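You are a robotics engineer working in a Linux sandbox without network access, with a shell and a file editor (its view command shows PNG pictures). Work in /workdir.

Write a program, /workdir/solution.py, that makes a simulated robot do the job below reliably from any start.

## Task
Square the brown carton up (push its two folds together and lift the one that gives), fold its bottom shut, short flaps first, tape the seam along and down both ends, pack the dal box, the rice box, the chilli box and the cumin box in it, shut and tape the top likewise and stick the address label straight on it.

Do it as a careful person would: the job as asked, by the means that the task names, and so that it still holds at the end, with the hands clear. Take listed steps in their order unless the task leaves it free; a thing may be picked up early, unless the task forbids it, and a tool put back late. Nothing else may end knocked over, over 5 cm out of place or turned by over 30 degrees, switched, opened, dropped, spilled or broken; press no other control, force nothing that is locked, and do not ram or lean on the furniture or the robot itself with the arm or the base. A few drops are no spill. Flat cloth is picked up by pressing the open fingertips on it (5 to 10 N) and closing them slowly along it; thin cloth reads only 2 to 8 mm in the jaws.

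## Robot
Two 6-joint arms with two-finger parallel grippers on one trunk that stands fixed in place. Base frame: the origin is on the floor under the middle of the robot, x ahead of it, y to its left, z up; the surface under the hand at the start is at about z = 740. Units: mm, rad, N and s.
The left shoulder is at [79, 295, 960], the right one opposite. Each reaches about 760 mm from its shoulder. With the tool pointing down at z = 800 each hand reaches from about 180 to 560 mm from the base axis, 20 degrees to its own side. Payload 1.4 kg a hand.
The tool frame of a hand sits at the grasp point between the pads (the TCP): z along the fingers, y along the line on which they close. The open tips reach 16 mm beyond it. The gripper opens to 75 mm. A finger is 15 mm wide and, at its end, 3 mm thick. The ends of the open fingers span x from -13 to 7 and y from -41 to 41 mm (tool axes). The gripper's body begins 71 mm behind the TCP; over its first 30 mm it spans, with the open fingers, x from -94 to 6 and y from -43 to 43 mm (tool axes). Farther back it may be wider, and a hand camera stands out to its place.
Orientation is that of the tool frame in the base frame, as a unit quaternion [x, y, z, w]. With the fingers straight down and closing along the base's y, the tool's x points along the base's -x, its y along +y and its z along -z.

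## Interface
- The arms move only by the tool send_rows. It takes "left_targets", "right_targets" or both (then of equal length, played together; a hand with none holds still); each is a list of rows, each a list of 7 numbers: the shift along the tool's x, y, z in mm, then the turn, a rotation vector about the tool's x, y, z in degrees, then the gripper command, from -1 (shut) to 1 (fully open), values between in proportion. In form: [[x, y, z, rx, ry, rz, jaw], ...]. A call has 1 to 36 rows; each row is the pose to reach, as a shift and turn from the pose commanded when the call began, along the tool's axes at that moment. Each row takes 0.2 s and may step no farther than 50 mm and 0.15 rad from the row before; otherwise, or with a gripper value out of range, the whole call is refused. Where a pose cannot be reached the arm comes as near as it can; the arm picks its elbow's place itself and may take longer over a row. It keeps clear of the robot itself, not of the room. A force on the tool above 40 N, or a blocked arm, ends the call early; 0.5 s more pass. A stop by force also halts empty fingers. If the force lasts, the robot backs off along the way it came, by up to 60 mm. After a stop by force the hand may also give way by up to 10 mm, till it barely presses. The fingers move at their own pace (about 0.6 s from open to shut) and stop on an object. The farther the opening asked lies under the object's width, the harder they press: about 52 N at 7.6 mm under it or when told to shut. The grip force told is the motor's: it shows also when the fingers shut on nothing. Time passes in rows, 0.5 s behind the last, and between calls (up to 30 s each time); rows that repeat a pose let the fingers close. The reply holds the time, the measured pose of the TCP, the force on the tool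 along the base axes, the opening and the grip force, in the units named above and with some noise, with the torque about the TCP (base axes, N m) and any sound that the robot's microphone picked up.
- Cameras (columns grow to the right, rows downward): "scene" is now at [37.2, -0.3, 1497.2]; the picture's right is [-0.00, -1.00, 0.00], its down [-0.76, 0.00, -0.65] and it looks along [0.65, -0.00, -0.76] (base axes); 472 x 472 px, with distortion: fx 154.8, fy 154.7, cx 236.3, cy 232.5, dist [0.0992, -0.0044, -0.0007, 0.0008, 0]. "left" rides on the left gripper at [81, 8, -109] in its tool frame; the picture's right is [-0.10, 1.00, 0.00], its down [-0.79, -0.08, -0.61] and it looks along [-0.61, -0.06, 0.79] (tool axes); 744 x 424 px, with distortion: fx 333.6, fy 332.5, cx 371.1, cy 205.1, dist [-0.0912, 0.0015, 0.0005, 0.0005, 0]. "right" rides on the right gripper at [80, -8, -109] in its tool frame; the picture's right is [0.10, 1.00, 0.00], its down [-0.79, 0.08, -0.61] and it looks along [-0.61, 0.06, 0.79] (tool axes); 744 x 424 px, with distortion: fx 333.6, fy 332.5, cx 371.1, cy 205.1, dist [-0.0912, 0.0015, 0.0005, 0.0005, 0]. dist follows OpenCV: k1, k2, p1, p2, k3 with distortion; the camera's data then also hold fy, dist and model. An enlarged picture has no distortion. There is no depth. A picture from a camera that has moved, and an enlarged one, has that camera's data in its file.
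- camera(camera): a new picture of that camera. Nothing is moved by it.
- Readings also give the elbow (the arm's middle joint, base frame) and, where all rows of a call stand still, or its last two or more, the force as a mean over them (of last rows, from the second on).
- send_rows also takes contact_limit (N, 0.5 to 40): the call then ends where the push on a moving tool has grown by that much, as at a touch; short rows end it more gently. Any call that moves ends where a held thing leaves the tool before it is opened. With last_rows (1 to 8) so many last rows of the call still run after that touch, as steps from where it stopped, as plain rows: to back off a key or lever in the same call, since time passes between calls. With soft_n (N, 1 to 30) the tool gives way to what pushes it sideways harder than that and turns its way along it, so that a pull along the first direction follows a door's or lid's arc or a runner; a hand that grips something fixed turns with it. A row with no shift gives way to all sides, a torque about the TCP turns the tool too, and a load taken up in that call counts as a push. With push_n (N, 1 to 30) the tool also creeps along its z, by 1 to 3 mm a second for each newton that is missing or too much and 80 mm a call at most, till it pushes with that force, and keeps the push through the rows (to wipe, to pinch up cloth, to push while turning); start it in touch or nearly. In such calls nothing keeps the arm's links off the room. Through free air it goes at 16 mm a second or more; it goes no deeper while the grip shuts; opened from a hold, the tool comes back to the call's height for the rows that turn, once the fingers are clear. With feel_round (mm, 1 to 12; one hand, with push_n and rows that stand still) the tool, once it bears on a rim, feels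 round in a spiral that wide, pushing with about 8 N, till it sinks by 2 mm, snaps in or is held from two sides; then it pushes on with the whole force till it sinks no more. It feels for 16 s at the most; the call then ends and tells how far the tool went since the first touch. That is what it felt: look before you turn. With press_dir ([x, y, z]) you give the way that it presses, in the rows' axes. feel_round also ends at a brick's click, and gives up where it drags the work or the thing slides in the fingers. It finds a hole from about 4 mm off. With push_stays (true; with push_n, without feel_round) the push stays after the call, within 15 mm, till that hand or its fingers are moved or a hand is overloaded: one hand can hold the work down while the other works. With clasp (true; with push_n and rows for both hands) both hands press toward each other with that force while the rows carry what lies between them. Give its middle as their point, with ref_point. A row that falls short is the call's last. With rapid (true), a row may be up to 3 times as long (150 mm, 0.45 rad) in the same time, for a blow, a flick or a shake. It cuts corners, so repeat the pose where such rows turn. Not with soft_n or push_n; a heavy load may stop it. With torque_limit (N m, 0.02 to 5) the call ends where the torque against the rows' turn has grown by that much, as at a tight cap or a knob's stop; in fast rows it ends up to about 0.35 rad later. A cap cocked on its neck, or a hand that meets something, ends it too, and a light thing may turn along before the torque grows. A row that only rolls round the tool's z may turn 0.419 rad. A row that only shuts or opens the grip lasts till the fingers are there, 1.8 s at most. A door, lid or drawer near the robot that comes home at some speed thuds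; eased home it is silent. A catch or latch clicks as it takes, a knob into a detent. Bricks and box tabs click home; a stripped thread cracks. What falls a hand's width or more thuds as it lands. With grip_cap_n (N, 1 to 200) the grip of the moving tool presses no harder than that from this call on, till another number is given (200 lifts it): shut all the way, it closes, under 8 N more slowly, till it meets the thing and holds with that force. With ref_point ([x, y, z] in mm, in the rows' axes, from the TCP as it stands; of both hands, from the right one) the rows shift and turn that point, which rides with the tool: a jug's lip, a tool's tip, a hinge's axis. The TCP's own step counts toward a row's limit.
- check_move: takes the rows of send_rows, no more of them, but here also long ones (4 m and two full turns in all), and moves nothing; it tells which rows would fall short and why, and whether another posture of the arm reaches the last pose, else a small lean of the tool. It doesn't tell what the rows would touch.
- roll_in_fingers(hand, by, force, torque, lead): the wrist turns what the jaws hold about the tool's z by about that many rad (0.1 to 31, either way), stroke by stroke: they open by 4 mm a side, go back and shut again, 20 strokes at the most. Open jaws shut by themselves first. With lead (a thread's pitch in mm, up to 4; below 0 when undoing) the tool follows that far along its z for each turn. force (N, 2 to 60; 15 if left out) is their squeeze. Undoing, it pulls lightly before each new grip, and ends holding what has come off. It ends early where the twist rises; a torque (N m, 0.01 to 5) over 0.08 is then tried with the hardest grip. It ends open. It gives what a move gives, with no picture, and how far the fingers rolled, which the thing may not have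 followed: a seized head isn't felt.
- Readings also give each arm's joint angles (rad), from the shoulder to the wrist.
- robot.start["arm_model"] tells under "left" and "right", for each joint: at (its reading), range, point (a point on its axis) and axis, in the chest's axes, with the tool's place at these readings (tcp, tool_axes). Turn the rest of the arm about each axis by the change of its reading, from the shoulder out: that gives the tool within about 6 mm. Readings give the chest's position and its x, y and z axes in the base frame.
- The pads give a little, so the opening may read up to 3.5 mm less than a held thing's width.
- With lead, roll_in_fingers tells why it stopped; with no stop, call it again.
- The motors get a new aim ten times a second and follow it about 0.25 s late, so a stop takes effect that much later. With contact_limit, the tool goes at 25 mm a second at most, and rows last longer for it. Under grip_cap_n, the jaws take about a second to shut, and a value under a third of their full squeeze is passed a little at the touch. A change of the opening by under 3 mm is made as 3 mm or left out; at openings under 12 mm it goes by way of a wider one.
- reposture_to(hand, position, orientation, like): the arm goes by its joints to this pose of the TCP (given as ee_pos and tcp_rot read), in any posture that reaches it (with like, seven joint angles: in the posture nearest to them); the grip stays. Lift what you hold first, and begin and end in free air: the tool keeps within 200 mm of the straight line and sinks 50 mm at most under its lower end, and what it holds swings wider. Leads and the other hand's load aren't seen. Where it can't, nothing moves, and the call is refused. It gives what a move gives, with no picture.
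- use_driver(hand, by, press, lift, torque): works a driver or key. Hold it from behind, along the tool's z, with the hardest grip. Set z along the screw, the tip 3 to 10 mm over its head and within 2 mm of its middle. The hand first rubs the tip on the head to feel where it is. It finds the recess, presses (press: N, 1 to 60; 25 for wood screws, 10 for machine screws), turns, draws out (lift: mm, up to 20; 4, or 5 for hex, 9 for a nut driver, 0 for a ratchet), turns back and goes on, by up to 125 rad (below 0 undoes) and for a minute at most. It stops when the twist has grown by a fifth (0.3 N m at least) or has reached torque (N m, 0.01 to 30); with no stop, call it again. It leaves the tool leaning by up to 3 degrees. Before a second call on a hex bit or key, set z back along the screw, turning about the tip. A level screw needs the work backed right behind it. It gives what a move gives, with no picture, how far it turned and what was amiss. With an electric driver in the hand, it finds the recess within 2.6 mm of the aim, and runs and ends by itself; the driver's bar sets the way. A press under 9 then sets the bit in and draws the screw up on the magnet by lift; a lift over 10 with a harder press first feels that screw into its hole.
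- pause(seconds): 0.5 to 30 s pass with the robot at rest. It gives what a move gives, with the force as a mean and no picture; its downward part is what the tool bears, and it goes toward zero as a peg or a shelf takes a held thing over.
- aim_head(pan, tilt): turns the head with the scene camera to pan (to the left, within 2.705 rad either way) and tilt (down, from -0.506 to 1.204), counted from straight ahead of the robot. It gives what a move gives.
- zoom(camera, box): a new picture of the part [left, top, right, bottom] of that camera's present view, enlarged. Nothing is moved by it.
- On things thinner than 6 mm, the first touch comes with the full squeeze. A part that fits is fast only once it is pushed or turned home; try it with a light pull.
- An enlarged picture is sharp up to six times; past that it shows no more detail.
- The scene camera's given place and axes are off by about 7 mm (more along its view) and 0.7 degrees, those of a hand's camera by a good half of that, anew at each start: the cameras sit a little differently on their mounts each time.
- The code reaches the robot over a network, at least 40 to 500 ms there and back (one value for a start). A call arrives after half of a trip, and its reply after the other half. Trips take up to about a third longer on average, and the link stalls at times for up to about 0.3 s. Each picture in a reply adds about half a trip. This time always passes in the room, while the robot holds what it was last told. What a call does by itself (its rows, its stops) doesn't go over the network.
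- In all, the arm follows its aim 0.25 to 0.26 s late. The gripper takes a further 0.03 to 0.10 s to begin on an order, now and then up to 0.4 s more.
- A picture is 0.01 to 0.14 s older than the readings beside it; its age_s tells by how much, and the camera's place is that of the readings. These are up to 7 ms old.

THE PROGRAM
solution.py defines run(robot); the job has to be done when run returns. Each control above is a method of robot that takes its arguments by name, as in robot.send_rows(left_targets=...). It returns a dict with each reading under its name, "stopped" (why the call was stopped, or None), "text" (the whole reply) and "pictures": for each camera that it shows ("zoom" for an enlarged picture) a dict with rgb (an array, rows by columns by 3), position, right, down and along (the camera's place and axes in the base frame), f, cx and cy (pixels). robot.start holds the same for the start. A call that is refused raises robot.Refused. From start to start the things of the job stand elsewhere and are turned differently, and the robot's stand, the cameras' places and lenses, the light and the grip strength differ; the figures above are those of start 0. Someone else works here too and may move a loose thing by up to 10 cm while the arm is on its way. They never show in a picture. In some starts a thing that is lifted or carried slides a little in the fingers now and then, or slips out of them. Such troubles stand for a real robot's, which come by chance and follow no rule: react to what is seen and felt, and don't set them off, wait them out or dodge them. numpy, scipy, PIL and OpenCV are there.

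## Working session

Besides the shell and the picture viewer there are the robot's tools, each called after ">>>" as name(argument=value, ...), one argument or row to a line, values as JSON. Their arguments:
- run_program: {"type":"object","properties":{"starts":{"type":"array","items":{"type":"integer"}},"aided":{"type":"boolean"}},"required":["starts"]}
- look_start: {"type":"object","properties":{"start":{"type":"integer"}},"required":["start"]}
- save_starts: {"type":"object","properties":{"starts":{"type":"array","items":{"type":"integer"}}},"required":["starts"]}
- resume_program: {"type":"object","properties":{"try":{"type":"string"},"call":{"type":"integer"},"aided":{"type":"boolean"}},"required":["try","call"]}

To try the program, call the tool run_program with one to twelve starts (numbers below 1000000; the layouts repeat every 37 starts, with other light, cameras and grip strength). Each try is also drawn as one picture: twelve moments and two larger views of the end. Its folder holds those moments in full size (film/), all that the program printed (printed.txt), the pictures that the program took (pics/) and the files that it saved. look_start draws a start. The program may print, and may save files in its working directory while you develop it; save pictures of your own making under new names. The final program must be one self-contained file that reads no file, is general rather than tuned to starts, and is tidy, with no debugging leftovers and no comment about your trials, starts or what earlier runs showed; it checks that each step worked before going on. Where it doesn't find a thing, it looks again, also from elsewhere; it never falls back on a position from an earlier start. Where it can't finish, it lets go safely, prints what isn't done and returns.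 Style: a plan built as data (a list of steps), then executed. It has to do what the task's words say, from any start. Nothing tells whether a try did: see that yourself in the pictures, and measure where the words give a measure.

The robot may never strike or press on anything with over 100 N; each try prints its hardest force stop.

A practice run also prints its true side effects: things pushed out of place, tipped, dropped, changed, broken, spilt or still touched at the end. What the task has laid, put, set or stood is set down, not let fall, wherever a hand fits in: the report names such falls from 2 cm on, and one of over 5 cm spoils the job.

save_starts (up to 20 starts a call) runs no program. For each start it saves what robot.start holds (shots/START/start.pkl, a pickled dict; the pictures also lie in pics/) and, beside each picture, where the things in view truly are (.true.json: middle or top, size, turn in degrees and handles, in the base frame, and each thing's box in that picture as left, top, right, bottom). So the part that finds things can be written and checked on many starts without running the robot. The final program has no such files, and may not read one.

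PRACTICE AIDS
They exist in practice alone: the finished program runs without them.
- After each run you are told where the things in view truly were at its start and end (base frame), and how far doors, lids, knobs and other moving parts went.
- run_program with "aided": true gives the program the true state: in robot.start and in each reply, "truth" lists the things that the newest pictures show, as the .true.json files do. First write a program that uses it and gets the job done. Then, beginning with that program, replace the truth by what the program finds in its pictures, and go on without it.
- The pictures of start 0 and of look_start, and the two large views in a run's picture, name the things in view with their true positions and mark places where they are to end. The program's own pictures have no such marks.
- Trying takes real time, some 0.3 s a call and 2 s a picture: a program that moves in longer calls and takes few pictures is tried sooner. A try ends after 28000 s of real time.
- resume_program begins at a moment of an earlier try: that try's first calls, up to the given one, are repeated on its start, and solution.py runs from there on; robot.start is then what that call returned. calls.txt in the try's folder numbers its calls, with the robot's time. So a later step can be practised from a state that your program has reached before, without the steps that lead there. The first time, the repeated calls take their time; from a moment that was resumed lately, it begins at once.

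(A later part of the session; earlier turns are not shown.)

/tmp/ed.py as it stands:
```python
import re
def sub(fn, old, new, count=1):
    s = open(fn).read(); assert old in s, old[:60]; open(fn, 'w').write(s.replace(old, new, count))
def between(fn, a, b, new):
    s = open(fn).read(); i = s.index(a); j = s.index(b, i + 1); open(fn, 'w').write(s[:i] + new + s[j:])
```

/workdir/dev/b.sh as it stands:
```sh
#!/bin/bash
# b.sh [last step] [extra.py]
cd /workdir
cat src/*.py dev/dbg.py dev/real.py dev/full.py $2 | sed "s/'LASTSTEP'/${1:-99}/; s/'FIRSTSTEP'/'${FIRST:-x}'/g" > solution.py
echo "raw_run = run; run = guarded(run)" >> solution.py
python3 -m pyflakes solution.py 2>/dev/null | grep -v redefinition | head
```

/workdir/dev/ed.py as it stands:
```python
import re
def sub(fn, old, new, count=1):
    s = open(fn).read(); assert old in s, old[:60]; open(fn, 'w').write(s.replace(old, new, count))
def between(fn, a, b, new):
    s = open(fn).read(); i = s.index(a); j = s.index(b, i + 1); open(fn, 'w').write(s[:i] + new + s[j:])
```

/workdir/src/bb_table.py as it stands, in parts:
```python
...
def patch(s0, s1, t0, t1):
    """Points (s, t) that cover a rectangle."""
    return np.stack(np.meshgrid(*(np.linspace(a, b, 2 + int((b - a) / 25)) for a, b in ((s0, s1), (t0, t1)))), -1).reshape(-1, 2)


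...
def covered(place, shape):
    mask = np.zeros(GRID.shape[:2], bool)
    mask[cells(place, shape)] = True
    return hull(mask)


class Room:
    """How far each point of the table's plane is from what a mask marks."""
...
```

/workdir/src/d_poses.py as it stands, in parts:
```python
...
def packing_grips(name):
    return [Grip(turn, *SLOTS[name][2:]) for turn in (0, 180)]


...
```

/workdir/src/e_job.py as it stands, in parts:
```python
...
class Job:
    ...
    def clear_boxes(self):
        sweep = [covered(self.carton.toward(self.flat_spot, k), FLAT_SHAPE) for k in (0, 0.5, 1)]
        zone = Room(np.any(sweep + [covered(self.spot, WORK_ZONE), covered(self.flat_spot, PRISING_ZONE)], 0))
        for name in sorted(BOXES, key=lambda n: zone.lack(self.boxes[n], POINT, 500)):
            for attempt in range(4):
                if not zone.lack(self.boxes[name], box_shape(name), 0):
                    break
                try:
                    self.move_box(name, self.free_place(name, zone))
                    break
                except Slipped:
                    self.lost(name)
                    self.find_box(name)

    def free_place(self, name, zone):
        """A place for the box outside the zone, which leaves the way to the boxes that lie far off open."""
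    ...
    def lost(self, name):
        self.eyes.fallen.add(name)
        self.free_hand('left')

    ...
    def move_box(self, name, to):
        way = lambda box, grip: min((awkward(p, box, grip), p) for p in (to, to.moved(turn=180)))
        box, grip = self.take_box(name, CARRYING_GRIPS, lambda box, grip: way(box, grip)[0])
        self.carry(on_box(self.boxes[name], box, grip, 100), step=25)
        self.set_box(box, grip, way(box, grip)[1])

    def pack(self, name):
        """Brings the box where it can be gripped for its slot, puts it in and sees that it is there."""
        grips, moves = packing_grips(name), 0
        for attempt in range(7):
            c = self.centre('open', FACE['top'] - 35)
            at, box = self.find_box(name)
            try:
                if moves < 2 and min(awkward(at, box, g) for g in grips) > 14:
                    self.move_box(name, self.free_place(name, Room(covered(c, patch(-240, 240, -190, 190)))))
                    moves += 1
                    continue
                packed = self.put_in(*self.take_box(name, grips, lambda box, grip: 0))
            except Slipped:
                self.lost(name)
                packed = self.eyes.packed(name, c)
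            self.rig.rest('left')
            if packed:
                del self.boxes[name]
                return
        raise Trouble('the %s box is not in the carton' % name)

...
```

```bash
cd /workdir && cat src/d_poses.py; cat src/b_rig.py
```

```text
# ---------------------------------------------------------------- how the hands meet the things

ROLLER = {1: np.array([196.0, 33, -6]), -1: np.array([203.0, -33, -6])}  # in the tool's axes, by the gun's face
ROLLER_RADIUS, ROLLER_SIDE, ROLLER_SAG = 12, 29, 8
GUN_MIDDLE, GUN_WEIGHT = np.array([70.0, 0, -6]), 3.8


def eased(hand, p, R, point=(0, 0, 0), room=0):
    """Goal with the point of the tool at p, tilted outward as far as the wrist needs, also to draw back by room."""
    across = heading(bearing(p - arm_base(hand)) - 90)
    goals = [Goal(p - tilted @ point, tilted) for tilted in (rot(across, a) @ R for a in range(0, 70, 3))]
    return next((g for g in goals if all(solve(hand, g.p - d * g.R[:, 2], g.R)[1] > 3 for d in {0, room})), goals[0])


def handiest(hand, tip, turns, enough):
    """The first of the turns that leaves the joints enough margin with the fingertips at tip, or else the best one."""
    tried = []
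    for R in turns:
        tried.append((solve(hand, tip - R @ FINGERTIP, R)[1], R))
        if tried[-1][0] > enough:
            break
    return max(tried, key=lambda way: way[0])[1]


def margin(goals):
    return min(solve(h, g.p, g.R)[1] for h, g in goals.items())


def on_gun(place, taping, lift=0, held=False, gap=None, lean=0):
    """The right hand on the handle of the lying gun; for taping its camera faces the roller."""
    p, R, _ = eased('right', place.at(0 if taping else -25, 0, 763 + lift), tool(-Z, place.e if taping else -place.e))
    return {'right': loaded('right', p, rot(place.e, lean) @ R, [(held * GUN_WEIGHT * Z, place.at(GUN_MIDDLE[0], 0, p[2]))], gap)}


def rolling(c, face, s, t, z, force=(0, 0, 0)):
    """The gun with its roller at (s, t, z) of the carton: upright, or level if it lay with its plate up (face -1)."""
    R = tool(c.f, heading(c.yaw, 87 if face > 0 else 34) * [-face, -face, 1])
    at = c.at(s, t, z)
    p = at - R @ ROLLER[face]
    return {'right': loaded('right', p, R, [(GUN_WEIGHT * Z, p + R @ GUN_MIDDLE), (np.array(force), at)])}


def holding(c, z, down, back=0, s=55, t=0, away=0):
    """The left fingers flat on both long flaps."""
    R = tool(heading(c.yaw + 189, 20))
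    tip = c.at(s, t, z + 2)
    return {'left': loaded('left', tip - R @ [7, 0, 16], R, [(away * c.f - down * Z - back * c.e, tip)], 70)}


def squeezing(c, line, z, force=0, out=0, twist=0, drag=0):
    """Both fingertips on opposite walls, on the line through the middle with that bearing. Twist and drag are further forces."""
    along = np.abs(c.local(c.at() + heading(line)))
    radius = 1 / max(along / [END, HALF]) + out
    goals = {}
    for h, s in SIDE.items():
        tip = c.at(0, 0, z) + s * radius * heading(line)
        arm = bearing(tip - arm_base(h))
        aim = arm - s * np.clip(s * wrap(arm - line - 90 - 90 * s), np.interp(tip[0], [300, 380], [10, -50]), 50)
        goals[h] = touch(h, tip, tool(heading(aim, np.interp(z, [810, 890], [43, 30]))), s * (twist * heading(line + 90) - force * heading(line)) + drag, 0)
    return goals


def clasping(c, z, roll, force=0, out=0, weight=0.5, loose=False, skew=0):
    """The carton on a spit: the shut left fingers as a pivot, the open right ones to drive it.

    The wrists need a slant. A loose carton would shear with a slant across the open fingers, so for it that turns downward."""
    def turned(s, slant):
        aside = slant * rot(c.e, np.interp(roll, [25, 115], [38, 96])) @ c.f if loose else slant * c.f - 0.08 * Z
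        axis = unit(aside - s * c.e)
        return tool(axis, rot(c.e, max(roll, 45 * s)) @ c.f) if loose else rot(axis, -s * roll) @ tool(axis, c.f)

    goals = {}
    for h, s in SIDE.items():
        tip = c.moved(turn=skew).at(s * (END + out), 0, z)
        R = handiest(h, tip, (turned(s, slant) for slant in np.r_[0.1:0.6:0.01, 0.09:-0.05:-0.01]), 7)
        goals[h] = touch(h, tip, R, -s * force * c.e + weight * Z * (force > 0), 0 if s > 0 else 64 if loose else 50)
    return goals


def shoving(c, z, force=0, off=0):
    """The left fingertips on the near wall."""
    return {'left': touch('left', c.at(0, -HALF - 4 - off, z), tool(heading(c.yaw - 105, 52), c.e), force * c.f, 0)}


def on_short_flaps(c, z, angle, off=0, force=0, hands=HANDS, t=0):
    """A fingertip on the outside of each short flap, which is folded by that angle."""
    goals = {}
    for h in hands:
        s = SIDE[h]
        up, outside = cos(angle) * Z - s * sin(angle) * c.e, sin(angle) * Z + s * cos(angle) * c.e
        R = tool(heading(c.yaw + 90 + 107 * s, np.interp(angle, [0, 60, 90, 150], [12, 15, 25, 65])))
        goals[h] = touch(h, c.at(118 * s, t, z) + 60 * up + (6 + off) * outside, R, -force * outside, 0)
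    return goals


def spreading(c, z, angle, s=22, force=0):
    """A fingertip on the inside of each long flap, which leans out by that angle."""
    goals = {}
    for h, side in SIDE.items():
        tip = c.at(s * side, -side * (77 + 68 * sin(angle)), z + 68 * cos(angle))
        goals[h] = touch(h, tip, tool(heading(c.yaw - 90 - 50 * side, 56)), -side * force * c.f, 0)
    return goals


def crease(angle, again=False):
    """How far from its fold a long flap is pushed at that angle, and how hard. One that was folded before stands ajar."""
    if again:
        return 58, np.interp(angle, [35, 60, 95], [0, 5, 12])
    return np.interp(angle, [0, 40, 90], [64, 68, 61]), np.interp(angle, [0, 12, 65, 95], [0, 7.5, 7.5, 12])


def backing(angle, again=False):
    """The force that keeps the carton in place meanwhile."""
    return np.interp(angle, [30, 50, 85], [0, 2.5, 0]) if again else np.interp(angle, [0, 12, 40, 85], [0, 7.5, 7.5, 0])


def on_near_flap(c, z, angle, lever, force=0, off=0):
    """The left fingertips on the outside of the near long flap; steeper and more from the side if that is close to the robot."""
    up, outside = cos(angle) * Z + sin(angle) * c.f, sin(angle) * Z - cos(angle) * c.f
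    cramp = np.interp(c.x, [395, 435], [13, 0])
    R = tool(heading(c.yaw + 225 - cramp * cos(angle), np.interp(angle, [0, 90], [15 + cramp, 45])))
    return {'left': touch('left', c.at(-28, -83, z) + lever * up + (8 + off) * outside, R, -force * outside, 0)}


def on_far_flap(c, z, angle, lever, force=0, off=0):
    """The flat of the right fingers behind the far long flap, slanting toward it as far as the wrist allows."""
    up, outside = cos(angle) * Z - sin(angle) * c.f, sin(angle) * Z + cos(angle) * c.f
    tip = c.at(-12, 83, z) + lever * up + (11 + off) * outside
    turns = (tool(c.e - slant * outside + 0.15 * sin(angle) * c.f - 0.05 * Z, -outside) for slant in np.arange(0.22, -0.4, -0.02))
    return {'right': touch('right', tip, handiest('right', tip, turns, 4 + force / 2), -force * outside, 0)}


BRIDGE_TIP = 74, 22


def bridging(c, z, lift=0, force=0, back=0, brace=0):
    """The back edge of the right fingers, level, across both short flaps, with the wrist clear of the far long flap."""
    axis = heading(c.yaw - 4 - back / 20, 52 - lift / 10 - back / 13)
    R = rot(axis, -16) @ tool(axis, Z)
    p = c.moved(-back).at(*BRIDGE_TIP, z + lift + back / 10) - R @ [-6, 0, 16]
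    return {'right': loaded('right', p, R, [(-force * Z - brace * c.f, c.at(20, 25, z))], 0)}


def prising(c, angle, floor, force=0, out=0):
    """A fingertip on each fold of the flat carton, the right one raised with its wall by that angle."""
    give = np.interp(angle, [15, 100], [0, 10])
    tips = {'left': c.at(121 - give + out, 0, floor['left'] + np.interp(angle, [40, 80], [0, 8])),
            'right': c.at(-120 - give - 170 * cos(angle) - out, 0, floor['right'] + 170 * sin(angle))}
    push = force * unit(tips['left'] - tips['right'])
    down = np.interp(angle, [30, 50], [3, 0]) * (force > 0)
    return {'left': touch('left', tips['left'], leaning(c, -np.interp(angle, [15, 80], [40, 50])), -push * [1, 1, 0] - down * Z, 0),
            'right': touch('right', tips['right'], leaning(c, np.interp(angle, [2, 60], [35, 50])), push, 0)}


def leaning(c, angle):
    return tool(sin(angle) * c.e + cos(angle) * heading(c.yaw - 90, 75), -c.f)


def overbending(c, angle, radius=168, force=0):
    """The right fingertip on the raised fold, past the upright."""
    tip = c.at(-130 - radius * cos(angle), 0, TABLE + 4 + radius * sin(angle))
    return {'right': touch('right', tip, leaning(c, np.interp(angle, [101, 135], [50, 25])), -force * Z, 0)}


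SQUEEZE = {'dal': 27, 'rice': 27, 'chilli': 14, 'cumin': 14}
Grip = namedtuple('Grip', 'turn shift lean')
SLOTS = {'dal': (62, 39, -20, 15), 'rice': (62, -39, -20, 15), 'chilli': (-73, 40, 26, -22), 'cumin': (-73, -40, 26, -22)}


CARRYING_GRIPS = [Grip(turn, 0, lean) for lean in (0, 12, 24, -14) for turn in (0, 180)]


def packing_grips(name):
    return [Grip(turn, *SLOTS[name][2:]) for turn in (0, 180)]


def gripping(place, grip):
    along = heading(place.yaw + grip.turn)
    return tool(sin(grip.lean) * along - cos(grip.lean) * Z, along)


def on_box(place, box, grip, lift=0, gap=None, back=0, cant=0):
    """The left fingers across a box, shifted and leaning along it, drawn back along themselves and canted with the box."""
    R, half = gripping(place, grip), box.height / 2
    middle = R.T @ (-grip.shift * heading(place.yaw + grip.turn) - (half - 13) * Z)
    clear_of_robot = rot(Y, np.interp(place.x - (R @ (middle + WRIST_TO_TCP))[0], [205, 245], [24, 0]))
    p, R, _ = eased('left', place.at(z=TABLE + half + lift), clear_of_robot @ rot(place.e, cant) @ R, middle, 45 * (lift < 20))
    return {'left': Goal(p - back * R[:, 2], R, gap)}


def over_slot(c, box, lift, across=1, along=1):
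    """The left hand with a box over its place in the carton, or that part of the way there from the carton's middle.

    It leans away from the long flap."""
    s, t, shift, lean = SLOTS[box.name]
    return on_box(c.moved(s * along, t * across), box, Grip(0, shift, lean), lift + 10, cant=-9 * np.sign(t))


def peering(p):
    """The left hand's camera at p, with what lies under it in view beyond the fingers."""
    arm = bearing(p - arm_base('left'))
    R = tool(heading(arm, 60) + 0.35 * heading(arm + 90), heading(arm + 90) - 0.2 * heading(arm))
    return {'left': eased('left', p, R, CAMERA['left'])._replace(gap=75)}


def facing_end(c, z, back=0):
    """The right hand's camera at that height, with the carton's right end in view between the open fingers."""
    R = tool(heading(c.yaw - 10, 48 - back / 9))
    return {'right': Goal(c.at(-END, 0, z + back / 2) - (215 + back) * heading(c.yaw - 10) - R @ CAMERA['right'], R, 75)}


def awkward(place, box, grip):
    """By how many degrees the left hand has to depart from that grip on the box, or more where it is cramped or can't reach."""
    goals = on_box(place, box, grip)
    slant = np.degrees(np.arccos(0.9999 * goals['left'].R[:, 2] @ gripping(place, grip)[:, 2]))
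    wrist = (goals['left'].p - goals['left'].R @ WRIST_TO_TCP)[:2]
    cramp = max(0, 205 - np.hypot(*wrist - arm_base('left')[:2])) + max(0, 275 - np.hypot(*wrist))
    return slant + cramp + abs(grip.lean) / 10 + 5 * sum(max(0, 3 - margin(on_box(place, box, grip, lift))) for lift in (0, 130))


def on_label(place, s, z, gap=None, dip=20, force=0):
    """The right fingers above and below the label's end, their tips at s along it."""
    return {'right': touch('right', place.at(s, 0, z), tool(heading(place.yaw, dip), -place.f), -force * Z, gap)}


def pressing(hand, tip, force=0, way=np.zeros(3)):
    """A shut fingertip from above; close to the robot, which the hand's camera has to clear, steeper and more from the side.

    If it drags a thing along a way, friction is allowed for, or else the slanted finger would dig in."""
    arm = bearing(tip - arm_base(hand))
    turns = [eased(hand, tip, tool(heading(arm + aside * np.sign(arm), 55 + aside / 3)), FINGERTIP).R for aside in range(0, 76, 3)]
    R = max(turns, key=lambda R: min(220, (tip + R @ (CAMERA[hand] - FINGERTIP))[0]))
    return {hand: touch(hand, tip, R, force * (0.45 * way / max(np.linalg.norm(way), 50) - Z), 0)}
# ---------------------------------------------------------------- moving

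REST = {h: Goal(np.array([270.0, 560 * s, 1040]), tool(heading(50 * s, 50))) for h, s in SIDE.items()}


class Rig:
    """Both arms, moved through goals in the base frame."""

    def __init__(self, robot):
        self.robot = robot
        self.state = robot.start
        self.aim = {h: Goal(*self.pose(h), min(75, self.gap(h) + 0.5)) for h in HANDS}
        self.heard = ''

    def pose(self, hand):
        return np.array(self.state[hand + '_ee_pos']), Rotation.from_quat(self.state[hand + '_tcp_rot']).as_matrix()

    def tip(self, hand):
        p, R = self.pose(hand)
        return p + R @ FINGERTIP

    def lag(self, hand):
        """How far the hand is held back from its aim."""
        return self.aim[hand].p - self.pose(hand)[0]

    def gap(self, hand):
        return self.state[hand + '_finger_gap']

    def call(self, name, **arguments):
        self.state = {**self.state, **getattr(self.robot, name)(**arguments)}
        self.heard += ''.join(line for line in self.state['text'].splitlines() if line.startswith('heard'))
        return self.state

    def pause(self, seconds):
        self.call('pause', seconds=seconds)

    def move(self, *stops, step=45, turn=8, hold=0, patience=3, **options):
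        """Goes in straight lines through the stops, each a dict of goals by hand.

        A row that would meet the robot itself ends the call, so the rows after it are sent anew."""
        now = {h: self.aim[h] for h in HANDS if any(h in stop for stop in stops)}
        rows = []
        for stop in stops:
            stop = {h: stop.get(h, now[h]) for h in now}
            stop = {h: g if g.gap is not None else g._replace(gap=now[h].gap) for h, g in stop.items()}
            spin = {h: Rotation.from_matrix(now[h].R.T @ stop[h].R).as_rotvec() for h in now}
            n = max(max(np.linalg.norm(stop[h].p - now[h].p) / step, np.degrees(np.linalg.norm(spin[h])) / turn) for h in now)
            n = max(1, int(np.ceil(n - 1e-6)))
            for k in np.arange(1, n + 1) / n:
                rows.append({h: Goal(now[h].p + k * (stop[h].p - now[h].p),
                                     now[h].R @ Rotation.from_rotvec(k * spin[h]).as_matrix(), stop[h].gap) for h in now})
            now = stop
        rows += rows[-1:] * hold
        while rows:
            done = self.send(rows[:36], options)
            rows = rows[done:]
            if rows and done < 36:
                return self.move(*rows, patience=patience - 1, **options) if patience else None

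    def send(self, rows, options):
        """Returns how many of the rows were run."""
        targets = {}
        for h in rows[0]:
            p, R, _ = self.aim[h]
            targets[h + '_targets'] = [[*map(float, R.T @ (row[h].p - p)),
                                        *map(float, Rotation.from_matrix(R.T @ row[h].R).as_rotvec(degrees=True)),
                                        float(np.clip(row[h].gap / 37.5 - 1, -1, 1))] for row in rows]
        reply = self.call('send_rows', **targets, **options)
        barred = re.search(r'\(row (\d+): the arm would meet', reply['text'])
        done = int(barred.group(1)) if barred else len(rows)
        self.aim.update(rows[done - 1])
        for h in HANDS:
            fell_short = re.search(r'%s hand out of reach[^(]*\b%d \(' % (h, done), reply['text'])
            if reply['stopped'] or fell_short or h in rows[0] and 'now the measured' in reply['text']:
                self.aim[h] = Goal(*self.pose(h), self.aim[h].gap)
        if reply['stopped']:
            raise (Slipped if 'left the tool' in reply['stopped'] else Trouble)('a move ended early: ' + reply['stopped'])
        return done

    def arc(self, goals):
        """Stops that lead to the goals by turning the joints evenly."""
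        ends = {h: (solve(h, *self.aim[h][:2])[0], solve(h, *g[:2])[0]) for h, g in goals.items()}
        n = 1 + int(max(np.abs(b - a).max() for a, b in ends.values()) / 7)
        return [{h: Goal(*chain(h, a + (b - a) * k / n)[:2], goals[h].gap) for h, (a, b) in ends.items()}
                for k in range(1, n + 1)]

    def swing(self, goals, *stops, **options):
        self.move(*self.arc(goals), *stops, **options)

    def jaws(self, hand, gap, hold=3, **options):
        self.move({hand: self.aim[hand]._replace(gap=gap)}, hold=hold, **options)

    def rest(self, *hands):
        """Takes the hands out of the way. There, in free air, a lost aim shows and is set right."""
        self.swing({h: REST[h] for h in hands or HANDS}, hold=1)
        for h in hands or HANDS:
            (p, R), wanted = self.pose(h), Rotation.from_matrix(REST[h].R)
            if np.linalg.norm(p - REST[h].p) > 6 or np.degrees((wanted.inv() * Rotation.from_matrix(R)).magnitude()) > 2.5:
                self.call('reposture_to', hand=h, position=list(REST[h].p), orientation=list(wanted.as_quat()))
```

```bash
cd /workdir && cat > /tmp/e1.py <<'EOF'
exec(open('dev/ed.py').read())
sub('src/e_job.py', """        grips, moves = packing_grips(name), 0
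""", """        grips, moves, slips = packing_grips(name), 0, 0
""")
sub('src/e_job.py', """for g in grips) > 14:
                    self.move_box(name, self.free_place(name, Room(covered(c, patch(-240, 240, -190, 190)))))
                    moves += 1
""", """for g in grips) + 8 * slips > 14:
                    self.move_box(name, self.free_place(name, Room(covered(c, patch(-240, 240, -190, 190)))))
                    moves, slips = moves + 1, 0
""")
sub('src/e_job.py', """                self.lost(name)
                packed = self.eyes.packed(name, c)
""", """                self.lost(name)
                packed, slips = self.eyes.packed(name, c), slips + 1
""")
EOF
python3 /tmp/e1.py; dev/b.sh; cat dev/full.py | head -60; cp -r src src_bak15
```

```text
print = lambda *a: log('>>', *a, *([] if isinstance(a[-1], (Trouble, str)) else ['Traceback', traceback.format_exc()[-400:].replace(chr(10), ' ')]))
def run(robot):
    job = Job(robot); restore(job); first = getattr(job, 'step', 0) + (0 if not hasattr(job, 'done') else job.done)
    if 'FIRSTSTEP'.isdigit(): first = int('FIRSTSTEP')
    for k, (what, step, *args) in list(enumerate(PLAN))[first:LAST if LAST > 0 else first - LAST]:
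        job.step, job.done = k, 0
        log('==', k, what, 'call', NCALL[0], 't=%.0f' % job.rig.state['time'])
        if not work(job, step, args):
            work(job, Job.back_off, []); log('== GAVE UP'); return
        if k == 0: log('== spot', np.round(job.spot), 'flat', np.round(job.flat_spot), 'park', np.round(job.gun_park))
        job.done = 1; job.rig.pause(0.5); save_state(job.rig)
    log('== END', 't=%.0f' % job.rig.state['time'])
LAST = int('LASTSTEP')
```

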